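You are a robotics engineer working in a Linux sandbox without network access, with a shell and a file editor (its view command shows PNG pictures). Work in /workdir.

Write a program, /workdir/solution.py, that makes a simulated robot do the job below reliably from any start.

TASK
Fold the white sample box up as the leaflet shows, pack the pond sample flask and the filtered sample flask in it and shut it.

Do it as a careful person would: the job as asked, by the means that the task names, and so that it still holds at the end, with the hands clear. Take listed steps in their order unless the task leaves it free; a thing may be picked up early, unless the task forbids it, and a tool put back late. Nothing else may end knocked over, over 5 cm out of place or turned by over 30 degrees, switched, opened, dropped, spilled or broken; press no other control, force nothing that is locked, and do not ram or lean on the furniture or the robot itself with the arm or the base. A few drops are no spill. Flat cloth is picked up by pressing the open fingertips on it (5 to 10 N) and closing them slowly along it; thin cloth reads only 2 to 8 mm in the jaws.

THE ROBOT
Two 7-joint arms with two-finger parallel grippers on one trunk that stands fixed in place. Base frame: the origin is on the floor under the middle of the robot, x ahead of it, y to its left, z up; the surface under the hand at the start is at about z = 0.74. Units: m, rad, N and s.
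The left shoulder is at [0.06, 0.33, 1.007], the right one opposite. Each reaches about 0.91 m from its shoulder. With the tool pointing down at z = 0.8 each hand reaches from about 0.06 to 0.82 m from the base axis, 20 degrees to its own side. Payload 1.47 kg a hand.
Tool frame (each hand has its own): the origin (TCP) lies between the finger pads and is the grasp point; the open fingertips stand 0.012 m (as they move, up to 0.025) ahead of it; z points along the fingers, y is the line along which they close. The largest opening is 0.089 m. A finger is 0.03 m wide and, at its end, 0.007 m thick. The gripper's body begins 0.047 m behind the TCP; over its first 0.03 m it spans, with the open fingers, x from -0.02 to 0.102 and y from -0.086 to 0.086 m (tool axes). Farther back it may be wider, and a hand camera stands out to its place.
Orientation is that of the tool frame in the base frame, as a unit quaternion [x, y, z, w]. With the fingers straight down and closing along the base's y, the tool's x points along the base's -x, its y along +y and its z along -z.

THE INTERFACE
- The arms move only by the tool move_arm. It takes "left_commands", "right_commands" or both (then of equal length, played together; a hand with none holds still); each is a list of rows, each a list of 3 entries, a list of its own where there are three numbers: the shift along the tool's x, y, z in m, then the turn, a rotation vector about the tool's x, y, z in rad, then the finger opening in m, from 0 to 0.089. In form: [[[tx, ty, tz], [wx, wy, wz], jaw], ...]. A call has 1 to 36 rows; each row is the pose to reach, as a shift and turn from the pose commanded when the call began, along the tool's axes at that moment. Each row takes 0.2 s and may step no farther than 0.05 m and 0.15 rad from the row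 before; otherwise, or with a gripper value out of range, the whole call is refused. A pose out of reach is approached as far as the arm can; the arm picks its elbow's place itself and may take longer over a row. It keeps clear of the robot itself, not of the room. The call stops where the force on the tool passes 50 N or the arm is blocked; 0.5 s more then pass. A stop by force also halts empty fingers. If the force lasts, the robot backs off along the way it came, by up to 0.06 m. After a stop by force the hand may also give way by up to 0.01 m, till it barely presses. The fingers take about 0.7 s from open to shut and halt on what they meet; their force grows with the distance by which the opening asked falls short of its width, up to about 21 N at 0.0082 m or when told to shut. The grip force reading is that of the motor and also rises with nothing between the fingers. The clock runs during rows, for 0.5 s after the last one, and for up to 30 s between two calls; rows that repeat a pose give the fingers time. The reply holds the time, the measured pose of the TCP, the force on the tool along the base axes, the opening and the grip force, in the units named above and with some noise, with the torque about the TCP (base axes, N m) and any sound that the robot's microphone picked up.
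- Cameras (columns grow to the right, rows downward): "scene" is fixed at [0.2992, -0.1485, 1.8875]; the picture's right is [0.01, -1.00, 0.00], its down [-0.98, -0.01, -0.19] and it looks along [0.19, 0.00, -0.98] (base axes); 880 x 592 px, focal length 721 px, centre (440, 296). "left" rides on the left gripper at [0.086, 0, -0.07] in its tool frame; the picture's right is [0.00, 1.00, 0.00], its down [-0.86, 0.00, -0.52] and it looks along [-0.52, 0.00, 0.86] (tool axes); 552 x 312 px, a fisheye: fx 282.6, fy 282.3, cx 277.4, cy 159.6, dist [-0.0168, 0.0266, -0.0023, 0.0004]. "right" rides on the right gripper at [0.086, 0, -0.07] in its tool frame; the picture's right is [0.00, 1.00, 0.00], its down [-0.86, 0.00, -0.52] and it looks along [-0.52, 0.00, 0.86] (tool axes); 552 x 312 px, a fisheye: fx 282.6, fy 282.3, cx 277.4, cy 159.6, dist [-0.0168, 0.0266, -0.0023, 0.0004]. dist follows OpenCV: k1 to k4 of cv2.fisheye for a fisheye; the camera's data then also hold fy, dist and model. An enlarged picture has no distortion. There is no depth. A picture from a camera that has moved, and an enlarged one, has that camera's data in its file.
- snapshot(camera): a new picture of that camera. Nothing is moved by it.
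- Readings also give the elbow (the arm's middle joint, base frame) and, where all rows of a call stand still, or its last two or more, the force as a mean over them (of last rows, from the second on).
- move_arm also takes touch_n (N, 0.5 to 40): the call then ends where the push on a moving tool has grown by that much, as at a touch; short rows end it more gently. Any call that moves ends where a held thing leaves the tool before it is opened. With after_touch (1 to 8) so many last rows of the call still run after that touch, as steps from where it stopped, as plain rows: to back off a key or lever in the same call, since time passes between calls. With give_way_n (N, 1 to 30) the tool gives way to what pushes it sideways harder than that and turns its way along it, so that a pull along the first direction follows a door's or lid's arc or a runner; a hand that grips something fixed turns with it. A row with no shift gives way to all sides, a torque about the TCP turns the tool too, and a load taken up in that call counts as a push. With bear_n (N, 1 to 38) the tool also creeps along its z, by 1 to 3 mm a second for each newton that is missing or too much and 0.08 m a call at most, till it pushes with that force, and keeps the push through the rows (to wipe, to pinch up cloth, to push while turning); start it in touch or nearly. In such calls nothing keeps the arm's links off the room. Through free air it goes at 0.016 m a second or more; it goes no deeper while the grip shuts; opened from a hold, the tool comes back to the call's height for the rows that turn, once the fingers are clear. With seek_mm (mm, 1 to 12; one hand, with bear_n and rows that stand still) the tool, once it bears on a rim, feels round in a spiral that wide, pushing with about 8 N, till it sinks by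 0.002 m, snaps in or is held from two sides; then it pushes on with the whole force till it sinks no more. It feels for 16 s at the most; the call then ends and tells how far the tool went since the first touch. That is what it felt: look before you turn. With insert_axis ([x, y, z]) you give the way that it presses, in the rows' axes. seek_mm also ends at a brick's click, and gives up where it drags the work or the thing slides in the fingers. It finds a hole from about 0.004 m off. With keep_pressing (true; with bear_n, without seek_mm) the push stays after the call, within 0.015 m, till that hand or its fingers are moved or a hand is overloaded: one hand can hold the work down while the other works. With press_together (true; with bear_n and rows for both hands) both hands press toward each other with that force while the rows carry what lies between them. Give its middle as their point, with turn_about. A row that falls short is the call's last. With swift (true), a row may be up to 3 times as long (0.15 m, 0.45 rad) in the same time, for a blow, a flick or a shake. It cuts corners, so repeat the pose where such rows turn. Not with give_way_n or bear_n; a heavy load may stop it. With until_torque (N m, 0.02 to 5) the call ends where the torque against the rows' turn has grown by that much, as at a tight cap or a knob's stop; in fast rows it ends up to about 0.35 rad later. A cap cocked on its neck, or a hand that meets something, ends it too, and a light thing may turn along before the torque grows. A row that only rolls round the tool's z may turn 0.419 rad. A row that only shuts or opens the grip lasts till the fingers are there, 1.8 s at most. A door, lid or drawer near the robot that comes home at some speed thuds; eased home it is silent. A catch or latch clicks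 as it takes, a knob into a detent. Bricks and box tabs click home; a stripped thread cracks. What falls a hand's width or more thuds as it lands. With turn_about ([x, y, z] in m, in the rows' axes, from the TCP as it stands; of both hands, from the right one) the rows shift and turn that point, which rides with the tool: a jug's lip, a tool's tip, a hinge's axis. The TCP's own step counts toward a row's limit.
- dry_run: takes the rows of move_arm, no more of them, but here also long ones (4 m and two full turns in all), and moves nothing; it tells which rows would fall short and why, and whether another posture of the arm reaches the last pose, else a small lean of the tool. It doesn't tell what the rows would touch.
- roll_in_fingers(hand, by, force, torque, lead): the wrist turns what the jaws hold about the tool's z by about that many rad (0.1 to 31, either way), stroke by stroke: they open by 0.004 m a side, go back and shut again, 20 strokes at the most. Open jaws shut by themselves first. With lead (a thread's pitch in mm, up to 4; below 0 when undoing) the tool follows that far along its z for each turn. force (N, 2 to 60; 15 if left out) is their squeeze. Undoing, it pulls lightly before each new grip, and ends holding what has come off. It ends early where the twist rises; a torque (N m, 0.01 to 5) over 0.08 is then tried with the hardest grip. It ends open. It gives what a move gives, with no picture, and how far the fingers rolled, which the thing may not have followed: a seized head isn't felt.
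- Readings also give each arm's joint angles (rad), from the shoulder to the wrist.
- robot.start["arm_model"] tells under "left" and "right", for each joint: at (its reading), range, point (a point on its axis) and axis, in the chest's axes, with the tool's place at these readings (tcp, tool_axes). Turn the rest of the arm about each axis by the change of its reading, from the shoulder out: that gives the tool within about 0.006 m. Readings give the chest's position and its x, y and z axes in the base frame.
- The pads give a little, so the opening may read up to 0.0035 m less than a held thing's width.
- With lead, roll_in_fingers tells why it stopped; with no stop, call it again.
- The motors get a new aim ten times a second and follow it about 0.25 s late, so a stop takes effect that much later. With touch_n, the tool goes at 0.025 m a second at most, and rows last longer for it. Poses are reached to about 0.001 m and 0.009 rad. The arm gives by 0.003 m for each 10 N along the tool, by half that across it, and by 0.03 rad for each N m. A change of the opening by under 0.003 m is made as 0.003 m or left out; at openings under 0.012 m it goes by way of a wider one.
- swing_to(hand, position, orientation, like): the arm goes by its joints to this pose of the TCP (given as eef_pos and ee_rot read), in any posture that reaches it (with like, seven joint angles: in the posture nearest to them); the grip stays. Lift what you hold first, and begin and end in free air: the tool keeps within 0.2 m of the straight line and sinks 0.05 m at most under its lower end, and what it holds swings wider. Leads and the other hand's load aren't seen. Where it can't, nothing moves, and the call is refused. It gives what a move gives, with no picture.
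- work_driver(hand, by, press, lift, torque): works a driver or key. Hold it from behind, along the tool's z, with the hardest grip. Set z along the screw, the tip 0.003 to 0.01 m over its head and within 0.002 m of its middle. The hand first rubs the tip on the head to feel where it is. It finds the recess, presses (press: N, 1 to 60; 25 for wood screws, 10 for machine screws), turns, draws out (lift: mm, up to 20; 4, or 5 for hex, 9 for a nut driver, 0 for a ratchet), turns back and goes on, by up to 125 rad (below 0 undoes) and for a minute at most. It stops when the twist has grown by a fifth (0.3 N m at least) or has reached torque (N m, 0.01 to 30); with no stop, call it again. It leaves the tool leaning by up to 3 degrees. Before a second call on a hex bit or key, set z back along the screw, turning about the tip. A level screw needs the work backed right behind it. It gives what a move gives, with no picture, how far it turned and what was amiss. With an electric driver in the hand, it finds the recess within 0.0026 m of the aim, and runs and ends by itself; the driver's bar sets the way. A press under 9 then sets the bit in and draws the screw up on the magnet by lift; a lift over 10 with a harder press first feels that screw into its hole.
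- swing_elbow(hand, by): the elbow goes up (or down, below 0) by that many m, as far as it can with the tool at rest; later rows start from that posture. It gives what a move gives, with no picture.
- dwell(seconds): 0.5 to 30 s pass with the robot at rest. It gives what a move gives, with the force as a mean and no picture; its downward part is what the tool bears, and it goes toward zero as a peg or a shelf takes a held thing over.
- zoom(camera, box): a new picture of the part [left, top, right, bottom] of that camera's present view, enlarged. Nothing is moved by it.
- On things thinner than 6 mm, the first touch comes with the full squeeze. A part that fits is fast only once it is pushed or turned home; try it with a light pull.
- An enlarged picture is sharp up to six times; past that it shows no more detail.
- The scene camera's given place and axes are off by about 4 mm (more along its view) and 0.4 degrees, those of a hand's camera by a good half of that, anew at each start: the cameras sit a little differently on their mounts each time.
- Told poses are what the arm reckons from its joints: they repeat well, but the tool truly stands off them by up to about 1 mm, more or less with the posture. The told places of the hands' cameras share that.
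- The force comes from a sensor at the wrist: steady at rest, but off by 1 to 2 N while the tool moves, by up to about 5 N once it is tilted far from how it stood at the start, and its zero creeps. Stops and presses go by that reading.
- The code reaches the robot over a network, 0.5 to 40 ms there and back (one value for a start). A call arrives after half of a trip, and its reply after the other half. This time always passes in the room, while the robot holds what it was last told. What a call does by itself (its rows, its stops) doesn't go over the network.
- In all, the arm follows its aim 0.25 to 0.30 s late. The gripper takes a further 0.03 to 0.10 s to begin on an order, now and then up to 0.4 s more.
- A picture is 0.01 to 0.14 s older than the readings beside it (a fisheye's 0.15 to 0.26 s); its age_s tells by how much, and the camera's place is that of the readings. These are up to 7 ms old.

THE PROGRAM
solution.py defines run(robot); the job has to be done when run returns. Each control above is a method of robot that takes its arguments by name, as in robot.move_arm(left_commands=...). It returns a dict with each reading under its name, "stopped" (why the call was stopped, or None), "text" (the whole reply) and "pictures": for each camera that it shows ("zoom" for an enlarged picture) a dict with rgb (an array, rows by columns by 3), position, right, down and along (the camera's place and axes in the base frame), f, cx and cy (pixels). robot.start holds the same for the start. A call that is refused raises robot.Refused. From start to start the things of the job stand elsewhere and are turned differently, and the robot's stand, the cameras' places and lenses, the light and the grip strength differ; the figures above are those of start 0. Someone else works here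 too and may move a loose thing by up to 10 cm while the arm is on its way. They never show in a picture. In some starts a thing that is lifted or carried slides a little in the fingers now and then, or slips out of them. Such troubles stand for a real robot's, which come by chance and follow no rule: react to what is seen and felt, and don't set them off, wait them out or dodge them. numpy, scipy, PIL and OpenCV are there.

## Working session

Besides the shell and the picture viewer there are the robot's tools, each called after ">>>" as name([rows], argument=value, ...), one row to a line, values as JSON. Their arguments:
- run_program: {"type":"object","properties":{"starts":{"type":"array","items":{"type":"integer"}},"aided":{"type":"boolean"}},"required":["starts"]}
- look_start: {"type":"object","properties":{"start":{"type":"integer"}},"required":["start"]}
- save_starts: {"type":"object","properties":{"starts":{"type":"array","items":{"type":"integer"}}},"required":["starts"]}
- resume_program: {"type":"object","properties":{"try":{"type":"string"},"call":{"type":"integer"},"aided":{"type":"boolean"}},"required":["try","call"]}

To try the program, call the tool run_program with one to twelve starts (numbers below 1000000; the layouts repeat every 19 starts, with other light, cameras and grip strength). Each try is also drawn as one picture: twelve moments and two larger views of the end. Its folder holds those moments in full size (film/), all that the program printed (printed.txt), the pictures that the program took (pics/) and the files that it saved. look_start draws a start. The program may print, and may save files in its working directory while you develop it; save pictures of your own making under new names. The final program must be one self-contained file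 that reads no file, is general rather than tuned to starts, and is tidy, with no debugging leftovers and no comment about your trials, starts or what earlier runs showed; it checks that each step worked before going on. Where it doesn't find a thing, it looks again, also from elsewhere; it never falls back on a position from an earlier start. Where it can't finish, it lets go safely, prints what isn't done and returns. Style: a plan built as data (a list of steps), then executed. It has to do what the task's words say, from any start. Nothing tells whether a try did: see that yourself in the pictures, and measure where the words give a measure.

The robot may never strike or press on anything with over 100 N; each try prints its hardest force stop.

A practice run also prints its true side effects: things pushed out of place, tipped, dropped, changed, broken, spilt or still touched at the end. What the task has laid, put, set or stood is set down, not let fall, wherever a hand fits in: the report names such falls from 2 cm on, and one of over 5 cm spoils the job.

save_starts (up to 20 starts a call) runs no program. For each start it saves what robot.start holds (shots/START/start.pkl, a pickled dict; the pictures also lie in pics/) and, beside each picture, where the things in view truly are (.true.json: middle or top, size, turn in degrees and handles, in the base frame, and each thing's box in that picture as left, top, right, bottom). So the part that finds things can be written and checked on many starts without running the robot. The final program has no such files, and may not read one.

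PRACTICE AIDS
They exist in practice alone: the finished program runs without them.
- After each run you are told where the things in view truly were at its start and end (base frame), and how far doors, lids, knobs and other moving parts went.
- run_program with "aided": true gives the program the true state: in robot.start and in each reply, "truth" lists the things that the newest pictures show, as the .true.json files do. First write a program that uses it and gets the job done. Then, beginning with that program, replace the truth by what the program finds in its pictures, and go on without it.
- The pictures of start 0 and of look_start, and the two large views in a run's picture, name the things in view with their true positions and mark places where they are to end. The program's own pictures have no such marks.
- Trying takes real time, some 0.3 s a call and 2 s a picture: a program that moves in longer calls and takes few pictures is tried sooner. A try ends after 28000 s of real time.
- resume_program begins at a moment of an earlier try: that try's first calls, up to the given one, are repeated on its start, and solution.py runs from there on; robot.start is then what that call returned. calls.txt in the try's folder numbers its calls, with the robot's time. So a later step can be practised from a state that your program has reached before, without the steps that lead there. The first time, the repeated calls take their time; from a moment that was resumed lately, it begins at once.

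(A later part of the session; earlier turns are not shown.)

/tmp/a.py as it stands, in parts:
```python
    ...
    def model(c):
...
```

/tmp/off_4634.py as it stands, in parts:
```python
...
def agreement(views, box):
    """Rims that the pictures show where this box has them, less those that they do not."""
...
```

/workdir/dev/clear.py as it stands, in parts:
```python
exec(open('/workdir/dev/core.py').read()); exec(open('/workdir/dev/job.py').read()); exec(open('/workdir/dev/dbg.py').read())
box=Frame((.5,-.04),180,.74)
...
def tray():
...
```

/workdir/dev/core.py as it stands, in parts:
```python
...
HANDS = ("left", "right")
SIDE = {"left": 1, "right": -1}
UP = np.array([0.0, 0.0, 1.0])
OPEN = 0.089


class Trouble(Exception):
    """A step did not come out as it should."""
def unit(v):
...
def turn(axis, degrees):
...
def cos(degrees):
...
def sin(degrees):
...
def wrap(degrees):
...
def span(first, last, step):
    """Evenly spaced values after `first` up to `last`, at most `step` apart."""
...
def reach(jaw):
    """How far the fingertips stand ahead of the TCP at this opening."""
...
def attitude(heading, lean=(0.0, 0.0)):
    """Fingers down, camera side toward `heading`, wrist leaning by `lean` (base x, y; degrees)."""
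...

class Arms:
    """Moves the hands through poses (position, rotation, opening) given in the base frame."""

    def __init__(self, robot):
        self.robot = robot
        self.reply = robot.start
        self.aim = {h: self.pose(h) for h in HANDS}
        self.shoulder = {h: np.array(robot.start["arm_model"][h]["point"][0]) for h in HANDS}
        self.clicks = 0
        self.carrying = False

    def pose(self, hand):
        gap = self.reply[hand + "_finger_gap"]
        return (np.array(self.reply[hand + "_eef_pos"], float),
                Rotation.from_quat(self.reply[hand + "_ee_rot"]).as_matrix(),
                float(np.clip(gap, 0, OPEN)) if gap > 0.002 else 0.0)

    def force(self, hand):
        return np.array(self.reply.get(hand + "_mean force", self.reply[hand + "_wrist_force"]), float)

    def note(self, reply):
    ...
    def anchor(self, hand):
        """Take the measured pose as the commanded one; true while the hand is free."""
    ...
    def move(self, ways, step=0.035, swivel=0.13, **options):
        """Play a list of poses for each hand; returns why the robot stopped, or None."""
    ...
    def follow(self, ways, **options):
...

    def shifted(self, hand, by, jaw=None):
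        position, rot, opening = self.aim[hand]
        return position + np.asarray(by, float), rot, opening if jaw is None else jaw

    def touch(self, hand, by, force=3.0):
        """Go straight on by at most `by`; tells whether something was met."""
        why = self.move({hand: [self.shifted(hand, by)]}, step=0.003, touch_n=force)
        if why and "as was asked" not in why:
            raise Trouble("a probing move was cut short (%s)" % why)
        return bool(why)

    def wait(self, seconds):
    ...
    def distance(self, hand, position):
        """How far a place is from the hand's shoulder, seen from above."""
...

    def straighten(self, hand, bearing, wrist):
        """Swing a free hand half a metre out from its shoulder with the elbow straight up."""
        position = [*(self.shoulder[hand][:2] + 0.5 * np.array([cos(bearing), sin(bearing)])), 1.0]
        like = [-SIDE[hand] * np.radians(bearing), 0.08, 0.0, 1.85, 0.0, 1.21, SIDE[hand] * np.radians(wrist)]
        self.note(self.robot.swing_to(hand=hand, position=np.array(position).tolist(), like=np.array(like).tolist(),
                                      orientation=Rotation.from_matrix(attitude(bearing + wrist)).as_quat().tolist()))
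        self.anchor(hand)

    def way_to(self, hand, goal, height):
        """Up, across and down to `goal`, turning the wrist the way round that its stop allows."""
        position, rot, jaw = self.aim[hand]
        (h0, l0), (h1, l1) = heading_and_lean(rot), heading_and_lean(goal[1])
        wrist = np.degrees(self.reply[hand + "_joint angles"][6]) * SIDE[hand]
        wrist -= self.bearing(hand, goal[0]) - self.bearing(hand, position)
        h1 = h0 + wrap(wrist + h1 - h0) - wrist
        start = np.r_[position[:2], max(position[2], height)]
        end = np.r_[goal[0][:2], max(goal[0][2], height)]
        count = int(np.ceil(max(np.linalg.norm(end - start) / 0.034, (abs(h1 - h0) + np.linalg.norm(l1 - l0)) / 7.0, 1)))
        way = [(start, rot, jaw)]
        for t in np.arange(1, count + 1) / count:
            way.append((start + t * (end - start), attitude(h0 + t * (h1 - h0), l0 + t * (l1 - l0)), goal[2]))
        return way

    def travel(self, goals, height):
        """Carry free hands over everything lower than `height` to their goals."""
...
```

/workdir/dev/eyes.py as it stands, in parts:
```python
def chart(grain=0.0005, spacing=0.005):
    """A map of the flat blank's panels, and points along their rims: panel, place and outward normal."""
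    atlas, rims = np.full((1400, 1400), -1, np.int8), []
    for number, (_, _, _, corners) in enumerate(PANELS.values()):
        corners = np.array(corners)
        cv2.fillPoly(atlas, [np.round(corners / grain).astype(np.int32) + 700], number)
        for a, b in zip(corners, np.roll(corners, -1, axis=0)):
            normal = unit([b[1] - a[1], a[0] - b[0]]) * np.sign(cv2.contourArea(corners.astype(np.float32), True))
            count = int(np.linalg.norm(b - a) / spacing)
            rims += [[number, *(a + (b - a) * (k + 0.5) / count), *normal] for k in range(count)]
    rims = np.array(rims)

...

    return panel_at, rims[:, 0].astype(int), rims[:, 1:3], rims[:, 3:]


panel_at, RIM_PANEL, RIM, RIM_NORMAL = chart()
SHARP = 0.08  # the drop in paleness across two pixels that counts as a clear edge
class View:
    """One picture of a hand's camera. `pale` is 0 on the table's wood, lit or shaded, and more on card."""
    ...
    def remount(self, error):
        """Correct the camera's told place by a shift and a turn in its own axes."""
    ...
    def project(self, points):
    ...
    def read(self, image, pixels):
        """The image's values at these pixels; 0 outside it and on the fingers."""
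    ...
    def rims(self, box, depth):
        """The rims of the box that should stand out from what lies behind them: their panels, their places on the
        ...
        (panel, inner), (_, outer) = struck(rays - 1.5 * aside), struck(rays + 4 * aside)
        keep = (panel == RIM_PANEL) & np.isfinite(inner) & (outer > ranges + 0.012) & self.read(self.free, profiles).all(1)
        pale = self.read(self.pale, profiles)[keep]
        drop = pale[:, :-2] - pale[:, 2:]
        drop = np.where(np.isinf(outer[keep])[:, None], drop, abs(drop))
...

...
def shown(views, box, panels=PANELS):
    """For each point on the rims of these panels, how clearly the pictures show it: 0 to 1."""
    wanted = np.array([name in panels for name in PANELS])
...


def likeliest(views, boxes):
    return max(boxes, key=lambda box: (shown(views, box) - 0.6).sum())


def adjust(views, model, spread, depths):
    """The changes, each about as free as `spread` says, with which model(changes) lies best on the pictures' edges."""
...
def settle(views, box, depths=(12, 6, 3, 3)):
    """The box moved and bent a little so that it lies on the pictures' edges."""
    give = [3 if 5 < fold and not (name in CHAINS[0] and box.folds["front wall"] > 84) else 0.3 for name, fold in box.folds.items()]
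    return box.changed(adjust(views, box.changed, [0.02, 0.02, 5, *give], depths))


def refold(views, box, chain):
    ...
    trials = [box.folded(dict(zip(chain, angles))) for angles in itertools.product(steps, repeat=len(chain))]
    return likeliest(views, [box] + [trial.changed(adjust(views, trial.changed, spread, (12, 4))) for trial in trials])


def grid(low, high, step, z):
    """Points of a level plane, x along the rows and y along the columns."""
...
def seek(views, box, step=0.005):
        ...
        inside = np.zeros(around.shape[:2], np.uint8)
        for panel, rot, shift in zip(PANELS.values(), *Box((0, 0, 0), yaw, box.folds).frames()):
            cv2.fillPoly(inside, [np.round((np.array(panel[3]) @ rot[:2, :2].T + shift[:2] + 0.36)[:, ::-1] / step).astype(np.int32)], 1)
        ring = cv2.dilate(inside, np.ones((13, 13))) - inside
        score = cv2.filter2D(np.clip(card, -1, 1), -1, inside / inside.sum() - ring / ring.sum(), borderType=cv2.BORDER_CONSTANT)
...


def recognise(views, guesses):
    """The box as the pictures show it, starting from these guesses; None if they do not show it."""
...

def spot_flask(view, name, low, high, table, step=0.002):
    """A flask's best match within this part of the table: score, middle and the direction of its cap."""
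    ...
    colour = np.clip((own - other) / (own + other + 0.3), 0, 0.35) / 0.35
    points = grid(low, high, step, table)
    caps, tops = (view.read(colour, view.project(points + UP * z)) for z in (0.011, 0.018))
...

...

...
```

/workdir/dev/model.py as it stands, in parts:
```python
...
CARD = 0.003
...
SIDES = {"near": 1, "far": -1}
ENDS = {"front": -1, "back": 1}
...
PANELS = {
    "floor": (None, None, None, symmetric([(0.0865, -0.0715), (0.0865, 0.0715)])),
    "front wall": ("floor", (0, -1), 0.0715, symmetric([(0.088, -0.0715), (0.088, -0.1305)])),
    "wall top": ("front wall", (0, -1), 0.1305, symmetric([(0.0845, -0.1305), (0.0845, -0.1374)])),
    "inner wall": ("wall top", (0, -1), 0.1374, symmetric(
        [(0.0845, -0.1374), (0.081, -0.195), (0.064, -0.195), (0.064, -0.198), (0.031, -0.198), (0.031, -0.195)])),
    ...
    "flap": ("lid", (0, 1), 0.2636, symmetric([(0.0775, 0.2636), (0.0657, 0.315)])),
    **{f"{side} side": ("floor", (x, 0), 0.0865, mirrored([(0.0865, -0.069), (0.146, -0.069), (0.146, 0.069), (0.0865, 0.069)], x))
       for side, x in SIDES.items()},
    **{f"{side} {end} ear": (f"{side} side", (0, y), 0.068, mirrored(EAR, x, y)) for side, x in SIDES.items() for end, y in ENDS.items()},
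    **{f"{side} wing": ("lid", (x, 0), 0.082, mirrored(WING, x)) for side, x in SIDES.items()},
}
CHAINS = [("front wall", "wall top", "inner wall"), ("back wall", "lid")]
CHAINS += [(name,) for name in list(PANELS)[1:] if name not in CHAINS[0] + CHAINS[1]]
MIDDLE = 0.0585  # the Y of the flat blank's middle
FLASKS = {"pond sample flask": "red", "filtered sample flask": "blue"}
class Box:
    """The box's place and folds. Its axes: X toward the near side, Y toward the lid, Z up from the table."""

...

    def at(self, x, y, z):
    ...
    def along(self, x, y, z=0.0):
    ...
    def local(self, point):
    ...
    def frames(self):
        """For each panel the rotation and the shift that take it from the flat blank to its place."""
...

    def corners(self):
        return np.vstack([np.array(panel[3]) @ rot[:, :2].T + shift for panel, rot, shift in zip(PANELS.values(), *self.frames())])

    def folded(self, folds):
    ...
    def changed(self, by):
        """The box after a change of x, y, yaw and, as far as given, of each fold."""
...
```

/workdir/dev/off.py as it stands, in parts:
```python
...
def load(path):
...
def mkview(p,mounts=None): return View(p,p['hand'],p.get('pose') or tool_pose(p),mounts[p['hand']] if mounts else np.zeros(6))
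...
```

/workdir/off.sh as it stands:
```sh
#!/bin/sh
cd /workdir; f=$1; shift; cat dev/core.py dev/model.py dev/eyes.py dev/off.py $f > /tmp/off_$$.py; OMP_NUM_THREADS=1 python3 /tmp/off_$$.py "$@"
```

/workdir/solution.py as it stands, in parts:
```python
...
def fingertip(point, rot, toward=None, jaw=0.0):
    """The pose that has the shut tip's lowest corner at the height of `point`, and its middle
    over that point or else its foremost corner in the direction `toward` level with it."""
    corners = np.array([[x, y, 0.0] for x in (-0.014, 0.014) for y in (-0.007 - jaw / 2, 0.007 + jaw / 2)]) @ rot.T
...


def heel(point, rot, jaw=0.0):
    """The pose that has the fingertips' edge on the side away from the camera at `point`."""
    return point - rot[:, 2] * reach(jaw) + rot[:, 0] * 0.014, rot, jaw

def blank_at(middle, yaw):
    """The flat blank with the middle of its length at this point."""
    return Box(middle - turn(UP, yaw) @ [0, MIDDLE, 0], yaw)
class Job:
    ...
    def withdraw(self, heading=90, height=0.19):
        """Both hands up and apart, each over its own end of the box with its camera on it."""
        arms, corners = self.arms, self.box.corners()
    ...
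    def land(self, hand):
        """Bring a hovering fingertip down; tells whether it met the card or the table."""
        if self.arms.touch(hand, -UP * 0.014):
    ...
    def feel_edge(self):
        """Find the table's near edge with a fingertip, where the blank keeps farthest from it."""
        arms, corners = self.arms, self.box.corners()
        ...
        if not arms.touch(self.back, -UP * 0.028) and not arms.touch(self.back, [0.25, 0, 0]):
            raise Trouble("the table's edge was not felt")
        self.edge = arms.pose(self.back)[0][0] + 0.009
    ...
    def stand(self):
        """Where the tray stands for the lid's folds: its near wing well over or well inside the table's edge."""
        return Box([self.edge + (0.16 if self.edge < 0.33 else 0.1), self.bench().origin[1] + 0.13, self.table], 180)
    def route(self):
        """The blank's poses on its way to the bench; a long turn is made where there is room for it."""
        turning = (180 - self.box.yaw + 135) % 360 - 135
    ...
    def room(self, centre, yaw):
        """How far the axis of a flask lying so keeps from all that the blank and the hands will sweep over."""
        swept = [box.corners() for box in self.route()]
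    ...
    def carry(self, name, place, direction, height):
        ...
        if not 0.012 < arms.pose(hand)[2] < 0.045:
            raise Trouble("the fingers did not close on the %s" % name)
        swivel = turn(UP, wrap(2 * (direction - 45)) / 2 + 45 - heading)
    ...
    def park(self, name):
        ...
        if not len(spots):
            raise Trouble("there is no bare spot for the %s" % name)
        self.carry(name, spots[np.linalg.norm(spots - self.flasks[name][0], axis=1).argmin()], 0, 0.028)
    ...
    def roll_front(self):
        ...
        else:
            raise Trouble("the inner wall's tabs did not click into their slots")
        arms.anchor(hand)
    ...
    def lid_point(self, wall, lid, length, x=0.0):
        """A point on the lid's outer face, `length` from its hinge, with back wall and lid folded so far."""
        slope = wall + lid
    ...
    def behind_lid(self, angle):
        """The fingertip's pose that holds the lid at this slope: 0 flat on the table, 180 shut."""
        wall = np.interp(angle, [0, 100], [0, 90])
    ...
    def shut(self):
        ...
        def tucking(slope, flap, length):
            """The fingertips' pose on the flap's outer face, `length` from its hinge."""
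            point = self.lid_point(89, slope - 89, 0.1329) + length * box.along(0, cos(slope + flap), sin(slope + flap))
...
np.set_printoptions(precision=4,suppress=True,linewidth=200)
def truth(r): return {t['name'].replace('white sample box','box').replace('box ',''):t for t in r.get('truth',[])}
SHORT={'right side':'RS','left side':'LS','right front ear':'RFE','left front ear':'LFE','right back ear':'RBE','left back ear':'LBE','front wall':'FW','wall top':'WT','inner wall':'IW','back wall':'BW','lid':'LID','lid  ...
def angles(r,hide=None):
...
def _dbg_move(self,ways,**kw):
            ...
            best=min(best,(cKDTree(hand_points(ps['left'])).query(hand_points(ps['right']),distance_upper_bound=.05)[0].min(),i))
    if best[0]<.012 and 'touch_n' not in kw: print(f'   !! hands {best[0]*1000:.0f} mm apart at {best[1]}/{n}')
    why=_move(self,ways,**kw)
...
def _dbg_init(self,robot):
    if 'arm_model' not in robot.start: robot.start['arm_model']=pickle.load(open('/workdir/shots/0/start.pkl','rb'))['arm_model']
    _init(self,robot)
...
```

```bash
cd /workdir && python3 - <<'E'
s=open('/workdir/dev/eyes.py').read()
s=s.replace('''    return panel_at, rims[:, 0].astype(int), rims[:, 1:3], rims[:, 3:]


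panel_at, RIM_PANEL, RIM, RIM_NORMAL = chart()''','''    panels, places, normals = rims[:, 0].astype(int), rims[:, 1:3], rims[:, 3:]
    beyond = panel_at(places + normals * 2 * grain)
    return panel_at, panels, places, normals, np.where(beyond < 0, 0, np.maximum(panels, beyond))


panel_at, RIM_PANEL, RIM, RIM_NORMAL, RIM_CREASE = chart()''')
s=s.replace('''panel, place and outward normal."""''','''panel, place, outward normal and crease (0: cut)."""''')
s=s.replace('''        keep = (panel == RIM_PANEL) & np.isfinite(inner) & (outer > ranges + 0.012) & self.read(self.free, profiles).all(1)
''','''        keep = (panel == RIM_PANEL) & np.isfinite(inner) & (outer > ranges + 0.012) & self.read(self.free, profiles).all(1)
        keep &= np.array([90, *box.folds.values()])[RIM_CREASE] > 30
''')
a=s.index("    give = ["); b=s.index("    return box.changed(adjust(views, box.changed, [0.02")
s=s[:a]+'''    give = [0.3 if box.height(name) < 0.01 or name in LATCHED and box.latched() else 3 for name in box.folds]
'''+s[b:]
s=s.replace('''    return likeliest(views, [box] + [trial.changed(adjust(views, trial.changed, spread, (12, 4))) for trial in trials])
''','''    best = likeliest(views, [trial.changed(adjust(views, trial.changed, spread, (12, 4))) for trial in trials])
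    best = best.folded(LATCHED) if best.latched() else best
    return best if agreement(views, best) > agreement(views, box) + 5 else box
''')
s=s.replace('''def likeliest(views, boxes):
    return max(boxes, key=lambda box: (shown(views, box) - 0.6).sum())
''','''def agreement(views, box):
    return (shown(views, box) - 0.6).sum()


def likeliest(views, boxes):
    return max(boxes, key=lambda box: agreement(views, box))
''')
open('/workdir/dev/eyes.py','w').write(s)
s=open('/workdir/dev/model.py').read()
s=s.replace('''CHAINS = [("front wall", "wall top", "inner wall"), ("back wall", "lid")]''','''LATCHED = {"front wall": 90, "wall top": 86, "inner wall": 94}
CHAINS = [tuple(LATCHED), ("back wall", "lid")]''')
s=s.replace('''    def corners(self):
        return np.vstack([np.array(panel[3]) @ rot[:, :2].T + shift for panel, rot, shift in zip(PANELS.values(), *self.frames())])
''','''    def outlines(self):
        return {name: np.array(PANELS[name][3]) @ rot[:, :2].T + shift for name, rot, shift in zip(PANELS, *self.frames())}

    def corners(self):
        return np.vstack(list(self.outlines().values()))

    def height(self, name):
        return self.outlines()[name][:, 2].max() - self.origin[2]

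    def latched(self):
        """Only its tabs keep the front wall upright; without them it springs far back."""
        return self.folds["front wall"] > 82
''')
open('/workdir/dev/model.py','w').write(s)
s=open('/workdir/dev/eyes.py').read()
s=s.replace('''        for panel, rot, shift in zip(PANELS.values(), *Box((0, 0, 0), yaw, box.folds).frames()):
            cv2.fillPoly(inside, [np.round((np.array(panel[3]) @ rot[:2, :2].T + shift[:2] + 0.36)[:, ::-1] / step).astype(np.int32)], 1)
''','''        for outline in Box((0.36, 0.36, 0), yaw, box.folds).outlines().values():
            cv2.fillPoly(inside, [np.round(outline[:, 1::-1] / step).astype(np.int32)], 1)
''')
open('/workdir/dev/eyes.py','w').write(s)
E
cat > /tmp/b.py <<'E'
for path in sys.argv[1:]:
    L=load(f'runs/{path}/log.pkl'); out=[]
    for i,p in enumerate(L):
        if p['tag'] in('flask','over flask','survey') or (p['hand']=='left' and (p['tag']=='calib' or 'pack' in p['tag'])):
            v=mkview(p); T={t['name']:t for t in p['truth']}
            for n in FLASKS:
                t0=time.time(); s,c,y=spot_flask(v,n,(.3,-.2),(.85,.42),.74); dt=time.time()-t0
                t=T.get(n); e=np.linalg.norm((c-t['centre'])[:2])*1000 if t and c is not None else -1
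                out.append(f"{i}{p['tag'][0]}{n[0]}:{s:.2f}"+(f"/{e:.0f}mm/{wrap(y-t['yaw']):.0f}" if e>=0 else '-'))
    print(path,f'{dt:.1f}s',' '.join(out))
E
(./off.sh /tmp/a.py 045_start14 045_start2 > /tmp/o1 2>&1 &  ./off.sh /tmp/b.py 045_start14 045_start11 045_start8 >/tmp/o2 2>&1; wait); cat /tmp/o1 /tmp/o2 | sed 's/np.float[0-9]*//g' | grep -v ")  [0-9]"
```

```text
   40 fold_side[1] d=(+0.6,-0.7,-0.12) nfe14:-10>0 nbe13:0>-10 0.4s ((0.97), 446)
   44 fold_ears[-1 d=(-0.3,-0.9,+0.10) nbe13:0>-9 0.7s ((0.99), 486)
   48 fold_ears[1] d=(+0.1,-0.4,+0.09) nfe14:87>90 nbe13:0>88 fbe12:-1>87 0.8s ((0.99), 534)
   54 fold_front[] d=(-0.1,-0.5,+0.02) nfe14:90>85 ffe13:90>84 3.4s ((0.99), 540)
   90 shut[] d=(-0.2,+0.2,+0.08) l3:90>87 f4:90>66 1.8s ((0.91), 302)
   36 fold_side[1] d=(+0.3,-0.4,+0.23) nfe14:-9>-0 nbe13:0>-10 0.4s ((0.97), 449)
   40 fold_ears[-1 d=(+0.3,+0.4,+0.19) nbe13:0>-10 0.7s ((0.99), 497)
   44 fold_ears[1] d=(+0.3,+0.4,+0.10) nbe13:0>87 fbe12:-1>91 0.7s ((0.98), 563)
   50 fold_front[] d=(-0.2,+0.5,+0.23) nfe14:90>84 ffe13:90>85 3.3s ((0.97), 540)
   78 pack['pond f d=(-0.2,+0.8,+0.32) f4:65>68 2.2s ((0.94), 645)
   82 pack['filter d=(-0.2,+0.9,+0.28) f4:65>68 fbe12:90>87 2.3s ((0.92), 642)
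   86 shut[] d=(-0.1,+1.1,+0.41) f4:88>67 nbe13:90>85 1.6s ((0.9), 348)
045_start14 0.6s 0sp:0.24/5mm/0 0sf:0.52/3mm/-3 1sp:0.05/5mm/6 1sf:0.21/4mm/3 2cp:0.04/1mm/0 2cf:0.00- 4cp:0.38/1mm/0 4cf:0.22/1mm/3 6cp:0.20/1mm/0 6cf:0.59/1mm/-3 8cp:0.55/1mm/0 8cf:0.00/154mm/159 10cp:0.00/68mm/156 10cf:0.00- 14fp:0.54/1mm/0 14ff:0.01/28mm/-153 15op:0.20/1mm/-2 15of:0.04/31mm/-135 18fp:0.49/1mm/-2 18ff:0.67/1mm/3 19op:0.62/2mm/-2 19of:0.75/1mm/3 22fp:0.59/1mm/0 22ff:0.67/2mm/3 23op:0.64/1mm/0 23of:0.70/2mm/3 80fp:0.54/1mm/0 80ff:0.70/2mm/1 81op:0.69/1mm/0 81of:0.00/125mm/-167 82pp:0.37/4mm/1 82pf:0.74/1mm/1 84fp:0.27/9mm/1 84ff:0.68/1mm/1 85op:0.00/335mm/-89 85of:0.85/1mm/1 86pp:0.37/4mm/1 86pf:0.70/3mm/0
045_start11 0.5s 0sp:0.27/4mm/-4 0sf:0.31/9mm/2 1sp:0.07/23mm/-46 1sf:0.24/5mm/2 2cp:0.00/338mm/-64 2cf:0.00- 4cp:0.23/3mm/2 4cf:0.24/1mm/2 6cp:0.12/6mm/2 6cf:0.64/1mm/2 8cp:0.30/4mm/2 8cf:0.00- 10cp:0.00/263mm/104 10cf:0.00- 68fp:0.46/2mm/2 68ff:0.60/7mm/2 69op:0.56/2mm/2 69of:0.00/209mm/-16 70pp:0.30/0mm/1 70pf:0.60/3mm/2 72fp:0.17/4mm/1 72ff:0.61/3mm/2 73op:0.01/378mm/-89 73of:0.08/30mm/9 76fp:0.13/4mm/1 76ff:0.64/3mm/-2 77op:0.01/374mm/-89 77of:0.68/3mm/-2
045_start8 0.5s 0sp:0.13/8mm/7 0sf:0.52/6mm/3 1sp:0.05/63mm/115 1sf:0.00/421mm/-57 2cp:0.37/5mm/1 2cf:0.62/5mm/3 4cp:0.00/316mm/-143 4cf:0.00/362mm/87 6cp:0.00/58mm/-107 6cf:0.52/4mm/3 8cp:0.01/394mm/-155 8cf:0.00/360mm/-9 10cp:0.48/4mm/1 10cf:0.10/30mm/9
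```

```bash
cd /workdir && cat >> dev/eyes.py <<'E'


def bare(view, points, step, half=(0.052, 0.036)):
    """Which points of this grid on the table have nothing but the table's wood around them."""
    red, green, blue = (view.read(channel, view.project(points)) for channel in cv2.split(view.rgb / view.wood))
    wood = (abs(green / (red + 1e-6) - 1) < 0.06) & (abs(blue / (red + 1e-6) - 1) < 0.25) & (red > 0.55)
    size = tuple(2 * round(h / step) + 1 for h in half[::-1])
    return cv2.blur(wood.astype(np.float32), size, borderType=cv2.BORDER_CONSTANT) > 0.985


class Eyes:
    """The hands' cameras, and how each of them sits off its told place."""

    def __init__(self, arms):
        self.arms = arms
        self.mounts = {hand: np.zeros(6) for hand in HANDS}

    def take(self, *hands):
        self.arms.wait(0.5)
        return [View(self.arms.robot.snapshot(camera=h)["pictures"][h], h, self.arms.pose(h), self.mounts[h]) for h in hands or HANDS]

    def calibrate(self, views, blank):
        """Find the mounts that make these pictures agree about the flat blank; returns the blank."""
        def model(changes):
            self.mounts = dict(zip(HANDS, changes[3:].reshape(2, 6)))
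            for view in views:
                view.remount(self.mounts[view.hand])
            return blank.changed(changes[:3])

        return model(adjust(views, model, [0.02, 0.02, 5] + 2 * (3 * [0.0025] + 3 * [0.25]), (16, 10, 6, 3, 3)))
E
cat > dev/job.py <<'E'


def fingertip(point, rot, toward=None, jaw=0.0):
    """The pose that has the shut tip's lowest corner at the height of `point`, and its middle
    over that point or else its foremost corner in the direction `toward` level with it."""
    corners = np.array([[x, y, 0.0] for x in (-0.014, 0.014) for y in (-0.007 - jaw / 2, 0.007 + jaw / 2)]) @ rot.T
    position = np.asarray(point, float) - rot[:, 2] * reach(jaw) - UP * corners[:, 2].min()
    if toward is not None:
        position = position - toward * (corners @ toward).max()
    return position, rot, jaw


def heel(point, rot, jaw=0.0):
    """The pose that has the fingertips' edge on the side away from the camera at `point`."""
    return point - rot[:, 2] * reach(jaw) + rot[:, 0] * 0.014, rot, jaw


def offset(pose, by, jaw=None):
    return pose[0] + np.asarray(by, float), pose[1], pose[2] if jaw is None else jaw


def blank_at(middle, yaw):
    """The flat blank with the middle of its length at this point."""
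    return Box(middle - turn(UP, yaw) @ [0, MIDDLE, 0], yaw)


# A fingertip that holds the card down: its place, its camera's side and its lean, in the box's axes.
Hold = namedtuple("Hold", "place camera lean jaw force", defaults=((0, 0), 0.0, 30))

# How a panel is folded: the hold, the middle of its free edge and how far that is from the crease, the folding
# hand's camera side, its lean, its place along the edge, and the angle from which the panel springs back upright.
Fold = namedtuple("Fold", "hold edge length camera lean aside degrees", defaults=(None,) * 3)
FOLDS = {
    **{f"{side} side": Fold(Hold((-0.045 * x, 0), (0, -1), (0, -22)), (0.146 * x, 0), 0.0595, (0, 1), (0, 15), (0, 0.028), 151)
       for side, x in SIDES.items()},
    **{f"{side} wing": Fold(Hold((-0.04 * x, 0.187), (-1, 0), (0, -24)), (0.1335 * x, 0.2155), 0.0515, (0, 1), (15 * x, 12), (0, 0), 155)
       for side, x in SIDES.items()},
    "flap": Fold(Hold((0.04, 0.19), (0, -1), (18, 0)), (0, 0.315), 0.0514, (-1, 0), (-15, 0), (-0.035, 0), 110),
    "inner wall": Fold(Hold((0, 0.045), (-1, 0), (0, 17)), (0, -0.195), 0.062, (-1, 0)),
}
FLOOR_HOLD = Hold((-0.015, -0.005), (0, -1), (0, -12), force=25)


class Job:
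    """The actions and checks that the plan is made of. The box is folded with its front wall
    toward the left hand and its lid toward the right hand."""

    front, back = HANDS

    def __init__(self, robot):
        self.arms = Arms(robot)
        self.eyes = Eyes(self.arms)
        self.box = blank_at(np.array([0.5, -0.15, TABLE]), 180)  # only where the first look is aimed
        self.edge = None
        self.flasks = {}
        self.packed = set()

    # Looking

    def clear(self, *boxes):
        """A height at which the hands pass over the box."""
        return max(TABLE + 0.17, max(box.corners()[:, 2].max() for box in (self.box, *boxes)) + 0.06)

    def withdraw(self, level, heading=90):
        """Both hands up and apart, each over its own end of the box with its camera on it."""
        arms, corners = self.arms, self.box.corners()
        low, high = corners.min(0), corners.max(0)
        x, y = np.clip((low + high)[:2] / 2, [0.4, -0.3], [0.58, 0.05])
        spots = {h: np.array([x, y + SIDE[h] * max(0.14, (high[1] - low[1]) / 2 - 0.06), level]) for h in HANDS}
        arms.follow({h: [offset(arms.aim[h], UP * max(0, level - 0.04 - arms.aim[h][0][2])), (spots[h], *arms.aim[h][1:])] for h in HANDS})
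        arms.travel({h: (spots[h], attitude(SIDE[h] * heading), OPEN) for h in HANDS}, level)

    def look(self, folds=None):
        """See where the box is and how it is folded, which may be as before, as in `folds` or neither."""
        guesses = [self.box] + ([self.box.folded(folds)] if folds else [])
        level = self.clear(*guesses) + 0.02
        for height, heading in ((level, 90), (TABLE + 0.27, 45), (TABLE + 0.27, 0)):
            self.withdraw(height, heading)
            seen = recognise(self.eyes.take(), guesses)
            if seen:
                self.box = seen
                return
        raise Trouble("the box is not to be seen")

    def survey(self):
        """Find the blank, the cameras' true places, the table's edge and the flasks."""
        for hand in HANDS:
            self.arms.straighten(hand)
        self.look()
        self.box, views = Box(self.box.origin, self.box.yaw), []
        for height, heading in ((0.25, 90), (0.2, 0), (0.14, -45), (0.1, 30), (0.12, 90)):
            self.withdraw(TABLE + height, heading)
            views += self.eyes.take()
        self.box = self.eyes.calibrate(views, self.box)
        self.feel_edge()
        self.look()
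        for name in FLASKS:
            self.find(name)

    def surveyed(self):
        return len(self.flasks) == len(FLASKS)

    def feel_edge(self):
        """Find the table's near edge with a fingertip, where the blank keeps farthest from it."""
        arms, corners = self.arms, self.box.corners()
        y = max(np.arange(-0.18, 0.05, 0.02), key=lambda y: corners[abs(corners[:, 1] - y) < 0.1, 0].min(initial=0.4))
        self.withdraw(self.clear())
        arms.travel({self.back: fingertip([0.235, y, TABLE + 0.015], attitude(-90))}, self.clear())
        if not arms.touch(self.back, -UP * 0.028) and not arms.touch(self.back, [0.25, 0, 0]):
            raise Trouble("the table's edge was not felt")
        self.edge = arms.pose(self.back)[0][0] + 0.009
        arms.follow({self.back: [offset(arms.aim[self.back], [-0.005, 0, z]) for z in (0, 0.05)]})

    def view_of(self, spot, height):
        """A picture of the table around this spot, from the left hand."""
        arms = self.arms
        home = arms.shoulder[self.front][:2] - spot[:2]
        position = np.r_[spot[:2] + unit(home) * max(0, np.linalg.norm(home) - 0.6), TABLE + height]
        arms.travel({self.front: (position, attitude(75), OPEN)}, TABLE + 0.17)
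        return self.eyes.take(self.front)[0]

    def sight(self, view, name, spot, within):
        score, centre, yaw = spot_flask(view, name, spot[:2] - within, spot[:2] + within)
        if score > 0.15:
            self.flasks[name] = centre, yaw
        return score > 0.15

    def find(self, name):
        """Look for a flask where it was last seen, then all over the table to the left of the box."""
        last = [(self.flasks[name][0], 0.17)] if name in self.flasks else []
        left = max(0.1, self.box.origin[1] + 0.1)
        for spot, height in last + [(np.array([x, left + y]), 0.25) for x, y in ((0.52, 0.08), (0.52, 0.22), (0.4, -0.05), (0.66, -0.05))]:
            if self.sight(self.view_of(spot, height), name, spot, 0.28):
                return self.flasks[name]
        raise Trouble("the %s is not to be seen" % name)

    # Holding and letting go

    def rise(self, hand, by=0.03):
        self.arms.anchor(hand)
        self.arms.follow({hand: [offset(self.arms.aim[hand], UP * by)]}, step=0.015)
        self.arms.anchor(hand)

    def hover(self, poses):
        self.arms.travel({h: offset(pose, UP * 0.008) for h, pose in poses.items()}, self.clear())

    def land(self, hand):
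        """Bring a hovering fingertip down; tells whether it met the card or the table."""
        if self.arms.touch(hand, -UP * 0.014):
            return True
        self.arms.follow({hand: [offset(self.arms.aim[hand], UP * 0.005)]})
        return False

    def bear(self, hand, force):
        self.arms.follow({hand: [self.arms.aim[hand]] * 10}, bear_n=force, keep_pressing=True,
                         insert_axis=(self.arms.aim[hand][1].T @ -UP).tolist())

    def hold_down(self, holder, hold, other=None, landing=False):
        """Press the card on the table with one hand, while the other comes over (or lands at) its own pose."""
        poses = {holder: fingertip(self.box.at(*hold.place, CARD), self.box.attitude(hold.camera, hold.lean), jaw=hold.jaw)}
        self.hover({**poses, OTHER[holder]: other} if other else poses)
        if not self.land(holder):
            raise Trouble("the holding fingertip did not meet the card")
        if landing:
            self.land(OTHER[holder])
        self.bear(holder, hold.force)

    def release(self, hand, by=0.02, lift=0.06):
        """Open the fingers a little and draw them back along their length."""
        arms = self.arms
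        arms.anchor(hand)
        opened = offset(arms.aim[hand], 0, min(OPEN, arms.pose(hand)[2] + by))
        arms.move({hand: [opened] * 3 + [offset(opened, -opened[1][:, 2] * lift)]}, step=0.02)
        arms.anchor(hand)

    def let_go(self):
        """After trouble: set down a flask that is still held, and take the hands off, the higher one first."""
        arms = self.arms
        if arms.carrying and arms.pose(self.front)[2] > 0.01:
            arms.move({self.front: [offset(arms.aim[self.front], -UP * 0.12)]}, step=0.004, touch_n=3)
        arms.carrying = False
        for hand in sorted(HANDS, key=lambda h: -arms.pose(h)[0][2]):
            if arms.pose(hand)[0][2] < self.clear():
                self.release(hand)

    # Moving the box

    def place(self, name):
        """The bench, for the walls: near side just over the table's edge, as far right as the left hand works well.
        The stand, for the lid: near wing well over or well inside the table's edge."""
        x = self.edge + np.interp(self.edge, [0.3, 0.35], [0.125, 0.115])
        y = max(-0.19, min(-0.16, 0.33 - np.sqrt(0.66 ** 2 - (x - 0.06) ** 2)))
        if name == "stand":
            x, y = self.edge + (0.16 if self.edge < 0.33 else 0.1), y + 0.13
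        return Box([x, y, TABLE], 180)

    def lies_at(self, name, slack=0.012):
        return np.linalg.norm(self.box.origin - self.place(name).origin) < slack and abs(wrap(self.box.yaw - 180)) < 330 * slack

    def slide_to(self, name):
        if self.box.folds["far side"] > 50:
            self.slide_tray(self.place(name))
        else:
            self.slide_blank()

    def route(self):
        """The blank's poses on its way to the bench; a long turn is made where there is room for it."""
        turning = (180 - self.box.yaw + 135) % 360 - 135
        start, end = self.box.at(0, MIDDLE, 0), self.place("bench").at(0, MIDDLE, 0)
        stops = [np.r_[start, self.box.yaw], np.r_[end, self.box.yaw + turning]]
        if abs(turning) > 70:
            for left in (turning, np.clip(turning, -85, 85)):
                aside = np.interp(abs(left), [0, 85, 175], [0, 0.12, 0])
                stops.insert(-1, np.r_[max(0.45, self.edge + 0.08), end[1] + aside, end[2], stops[-1][3] - left])
        route = [self.box]
        for a, b in zip(stops, stops[1:]):
            length = np.linalg.norm((b - a) * [1, 1, 0, 0.003])
            route += [blank_at((a + t * (b - a))[:3], (a + t * (b - a))[3]) for t in span(0, 1, 0.008 / max(length, 0.008))]
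        return route

    def slide_blank(self):
        """Clamp the flat blank between two fingertips in opposite nooks of its outline, and slide
        it along its route for as long as the hands stay abreast and within reach."""
        arms, route, choices = self.arms, self.route(), []
        for s in (1, -1):
            pair = [(np.array([0.0915 * s, -0.1455, 0]), np.array([-0.7 * s, 0.7, 0])),
                    (np.array([-0.12 * s, 0.1433, 0]), np.array([0.9 * s, -0.45, 0]))]
            pair.sort(key=lambda nook: -self.box.at(*nook[0])[1])
            abreast = [b.along(*(pair[0][0] - pair[1][0]))[1] > 0.19
                       and all(arms.distance(h, b.at(*nook)) < 0.7 for h, (nook, _) in zip(HANDS, pair)) for b in route] + [False]
            choices.append((abreast.index(False), -max(self.box.at(*nook)[0] for nook, _ in pair), s, dict(zip(HANDS, pair))))
        count, _, _, nooks = max(choices)
        if not count:
            raise Trouble("the blank lies out of the hands' reach")
        route, halfway = route[:count], route[count // 2]
        camera = {h: np.sign(halfway.along(0, 1) @ (halfway.at(*nooks[h][0]) - arms.shoulder[h] - [0, 0.1 * SIDE[h], 0])) for h in HANDS}

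        def grip(box, hand, depth):
            return fingertip(box.at(*(nooks[hand][0] + nooks[hand][1] * depth)), box.attitude((0, camera[hand])))

        def slide(stages, step):
            arms.follow({h: [offset(grip(box, h, depth), UP * (sunk[h] + z)) for box, depth, z in stages] for h in HANDS}, step=step)

        self.hover({h: grip(self.box, h, -0.013) for h in HANDS})
        for hand in HANDS:
            self.land(hand)
        sunk = {h: (arms.pose(h)[0] - grip(self.box, h, 0)[0])[2] - 0.001 for h in HANDS}
        slide([(route[0], -0.013, 0), (route[0], 0.003, 0)], 0.003)
        slide([(box, 0.003, 0) for box in route], 0.01)
        self.box = route[-1]
        slide([(self.box, -0.005, 0.001), (self.box, -0.005, 0.03)], 0.008)

    def slide_tray(self, goal):
        """Pinch the far side and slide the box by it."""
        arms, box, hand = self.arms, self.box, self.back
        change = np.r_[(goal.origin - box.origin)[:2], wrap(goal.yaw - box.yaw)]
        x = -0.0865 - 0.04 * cos(box.folds["far side"])

        def pinch(t, jaw):
            moved = box.changed(change * t)
            return offset(fingertip(moved.at(x, 0, 0.035), moved.attitude((0, 1))), 0, jaw)

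        arms.travel({hand: pinch(0, 0.04)}, self.clear())
        arms.follow({hand: [pinch(0, 0.0)] * 4 + [pinch(t, 0.0) for t in span(0, 1, 0.1)]}, step=0.015, swivel=0.06)
        self.box = box.changed(change)
        self.release(hand, 0.03)

    # Folding the walls, the wings and the flap

    def lift(self, name, preload=13):
        """Press a fingertip against a flat panel's edge and take the edge up by friction."""
        arms, box, fold = self.arms, self.box, FOLDS[name]
        hand = self.front if name in LATCHED else self.back
        outward = box.along(*PANELS[name][1])
        self.hold_down(OTHER[hand], fold.hold, fingertip(box.at(*fold.edge, 0) + outward * 0.007, box.attitude(fold.camera), -outward), True)
        level = arms.pose(hand)[0][2]
        arms.follow({hand: [offset(arms.aim[hand], -UP * 0.001 - outward * way) for way in (0, 0.006)]}, step=0.004)
        for _ in range(14):
            climb = max(0.0, arms.pose(hand)[0][2] - level)
            arms.follow({hand: [offset(arms.aim[hand], -outward * 0.002 - UP * climb)] * 3})
            if arms.force(hand) @ outward > preload:
                break
        else:
            raise Trouble("the fingertip did not meet the edge of the %s" % name)
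        radius = fold.length - 0.0035
        arms.follow({hand: [offset(arms.aim[hand], radius * (outward * (cos(a) - 1) + UP * sin(a))) for a in span(0, 55, 0.17 / fold.length)]})
        arms.follow({hand: [offset(arms.aim[hand], outward * 0.04 + UP * 0.005)]}, step=0.01)
        arms.anchor(hand)
        self.rise(OTHER[hand])

    def lifted(self, name):
        return self.box.height(name) > 0.017

    def crease(self, name):
        """Push a lifted panel over, far past upright, and keep it there until its crease has set."""
        arms, box, fold, hand = self.arms, self.box, FOLDS[name], self.back
        outward, length = box.along(*PANELS[name][1]), fold.length
        pivot = box.at(*np.add(fold.edge, fold.aside), CARD / 2) - outward * length

        def pushing(angle):
            if angle <= 90:
                across, high = length * cos(angle) + 0.0015 * sin(angle) + 0.005, max(0.003, length * sin(angle) - 0.026)
            else:
                contact = length - np.interp(angle, [90, 125], [0.026, 0.015])
                across, high = contact * cos(angle) + 0.0015 * sin(angle), contact * sin(angle) - 0.0015 * cos(angle)
                across += 0.005 * max(0, (125 - angle) / 35)
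            rot = box.attitude(fold.camera, np.multiply(fold.lean, np.interp(angle, [40, 105], [0, 1])))
            return fingertip(pivot + outward * across + UP * high, rot, -outward)

        self.hold_down(self.front, fold.hold, offset(pushing(20), outward * 0.012 - UP * 0.007))
        arms.follow({hand: [pushing(a) for a in span(12, fold.degrees, 8)]}, step=0.01)
        arms.wait(10)
        arms.follow({hand: [pushing(a) for a in span(fold.degrees, 60, 8)]}, step=0.02)
        arms.anchor(hand)
        self.rise(self.front)

    def turn_ears(self, end, degrees=146, slope=87):
        """Turn in the ears at one end of the box, with the fingers as a fork."""
        arms, box, y = self.arms, self.box, ENDS[end]
        hand = self.front if end == "front" else self.back
        self.hold_down(OTHER[hand], Hold((0, 0.19 if end == "front" else -0.17), (0, -y), jaw=0.07, force=20))
        for side, x in SIDES.items():
            start = max(0, box.folds[f"{side} {end} ear"])
            if start > EAR_IN:
                continue
            axis, foot = box.along(x * cos(slope), 0, sin(slope)), box.at(0.0865 * x, 0.068 * y, CARD / 2)

            def fork(angle, jaw, slack=0.0, height=0.044):
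                tip = foot + axis * height + turn(axis, x * y * angle) @ box.along(0, 0.041 * y)
                return tip + UP * reach(jaw), turn(UP, x * y * (angle + slack)) @ box.attitude((0, x * y)), jaw

            arms.travel({hand: fork(start, 0.035, height=0.075)}, TABLE + 0.12)
            arms.follow({hand: [fork(start, jaw) for jaw in (0.035, 0.02, 0.008, 0.008)]}, step=0.015)
            arms.follow({hand: [fork(a, 0.008, 10) for a in span(start, degrees, 7)]})
            arms.wait(8)
            arms.follow({hand: [fork(a, 0.008) for a in span(degrees, 88, 7)] + [fork(88, 0.03)] * 2 + [fork(88, 0.03, height=0.08)]}, step=0.015)
            arms.anchor(hand)
        self.rise(OTHER[hand])

    def roll_front(self):
        """Raise the front wall, roll the inner wall over the ears, then pinch and press it till its tabs click in."""
        arms, box, hand, holder = self.arms, self.box, self.front, self.back

        def inner_finger(y, z, jaw, lean, depth=0.0, up=0.0):
            """The pose that has a point of the finger nearer the lid here: `up` from its tip, `depth` behind its pad."""
            rot = box.attitude((-1, 0), (0, -lean))
            across = rot[:, 1] * np.sign(rot[:, 1] @ box.along(0, 1))
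            return box.at(-0.045, y, z) - rot[:, 2] * (reach(jaw) - up) - across * (jaw / 2 + depth), rot, jaw

        def raising(wall):
            slope = wall + np.interp(wall, [0, 15], [25, 42])
            out, up = (0.0615, 0.015) if wall <= 45 else (0.052, 0.01)
            return inner_finger(-0.0715 - 0.062 * cos(wall) - out * cos(slope), 0.0015 + 0.062 * sin(wall) + out * sin(slope),
                                0.0, np.interp(wall, [20, 45], [35, 12]), np.interp(wall, [50, 80], [0.0135, 0.007]), up)

        def rolling(bend):
            y = -0.071 + 0.037 * sin(bend) - 0.002 * cos(bend)
            z = np.interp(bend, [100, 160], [0.067, 0.063]) + 0.037 * cos(bend) + 0.002 * sin(bend)
            jaw = np.clip(y + 0.076 + max(0, 100 - bend) * 0.001, 0.013, 0.055)
            return inner_finger(y, z, jaw, np.interp(bend, [110, 170], [10, 0]), np.interp(bend, [60, 100], [0.007, 0]))

        self.hold_down(holder, FOLDS["inner wall"].hold, offset(raising(0), box.along(0, -0.02, -0.008)))
        arms.follow({hand: [raising(a) for a in span(-4, 88, 4)]}, step=0.01)
        arms.wait(2)
        arms.follow({hand: [rolling(55)]}, step=0.005)
        arms.follow({hand: [rolling(b) for b in span(55, 170, 4)]}, step=0.01)
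        for _ in range(8):
            arms.follow({hand: [inner_finger(-0.068, 0.029, 0.0, 0)] * 12})
            if arms.pose(hand)[2] < 0.011:
                break
        self.rise(holder)
        rot = box.attitude((0, 1), (17, 0))
        arms.follow({holder: [offset(arms.aim[holder], box.along(0, 0.03, 0.05))]})
        arms.follow({holder: arms.way_to(holder, fingertip(box.at(0.068, 0.06, 0.09), rot), TABLE + 0.1)
                     + [fingertip(box.at(0.068, -0.064, z), rot) for z in (0.09, 0.073)]})
        self.land(holder)
        clicks, pinch = arms.clicks, offset(arms.aim[hand], -UP * 0.01)
        self.bear(holder, 33)
        for _ in range(5):
            arms.follow({hand: [offset(pinch, 0, 0.006)] * 12})
            if arms.clicks > clicks:
                break
            arms.follow({hand: [offset(pinch, 0, 0.0)] * 5})
        else:
            raise Trouble("the inner wall's tabs did not click into their slots")
        arms.anchor(hand)
        self.rise(holder)
        arms.follow({holder: [offset(arms.aim[holder], box.along(0, 0.2, 0.05))]})
        self.release(hand)

    # The lid

    def lid_point(self, wall, lid, length, x=0.0):
        """A point on the lid's outer face, `length` from its hinge, with back wall and lid folded so far."""
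        slope = wall + lid
        return self.box.at(x, 0.0715 + 0.0592 * cos(wall) + length * cos(slope) + 0.0015 * sin(slope),
                           0.0015 + 0.0592 * sin(wall) + length * sin(slope) - 0.0015 * cos(slope))

    def behind_lid(self, slope):
        """The fingertip's pose that holds the lid at this slope: 0 flat on the table, 180 shut."""
        wall = np.interp(slope, [0, 100], [0, 90])
        if slope < 65:
            point = self.lid_point(wall, slope - wall, 0.1344) - 0.016 * self.box.along(0, sin(25), cos(25))
        else:
            point = self.lid_point(wall, slope - wall, np.interp(slope, [65, 110], [0.118, 0.052]))
        return heel(point, self.box.attitude((0, 1), (0, min(25, 172 - slope))))

    def lift_lid(self):
        """Take the lid off the table by its near wing, far enough for a fingertip to get behind it."""
        arms, box, hand = self.arms, self.box, self.back

        def lifting(slope, jaw):
            tip = self.lid_point(0.8 * slope, 0.2 * slope, 0.068, 0.083) + 0.03 * box.along(0, -sin(slope), cos(slope))
            rot = box.attitude((0, 1), (0, 30 - slope))
            return tip - rot[:, 2] * reach(0.0), rot, jaw

        self.hold_down(self.front, FLOOR_HOLD, lifting(0, 0.04))
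        arms.follow({hand: [lifting(0, 0.04)] + [lifting(0, 0.0)] * 4 + [lifting(a, 0.0) for a in span(0, 52, 3)]})
        arms.wait(8)
        arms.follow({hand: [lifting(a, 0.0) for a in span(52, 25, 5)]})
        self.release(hand, 0.04, 0.05)
        self.rise(self.front)

    def raise_lid(self):
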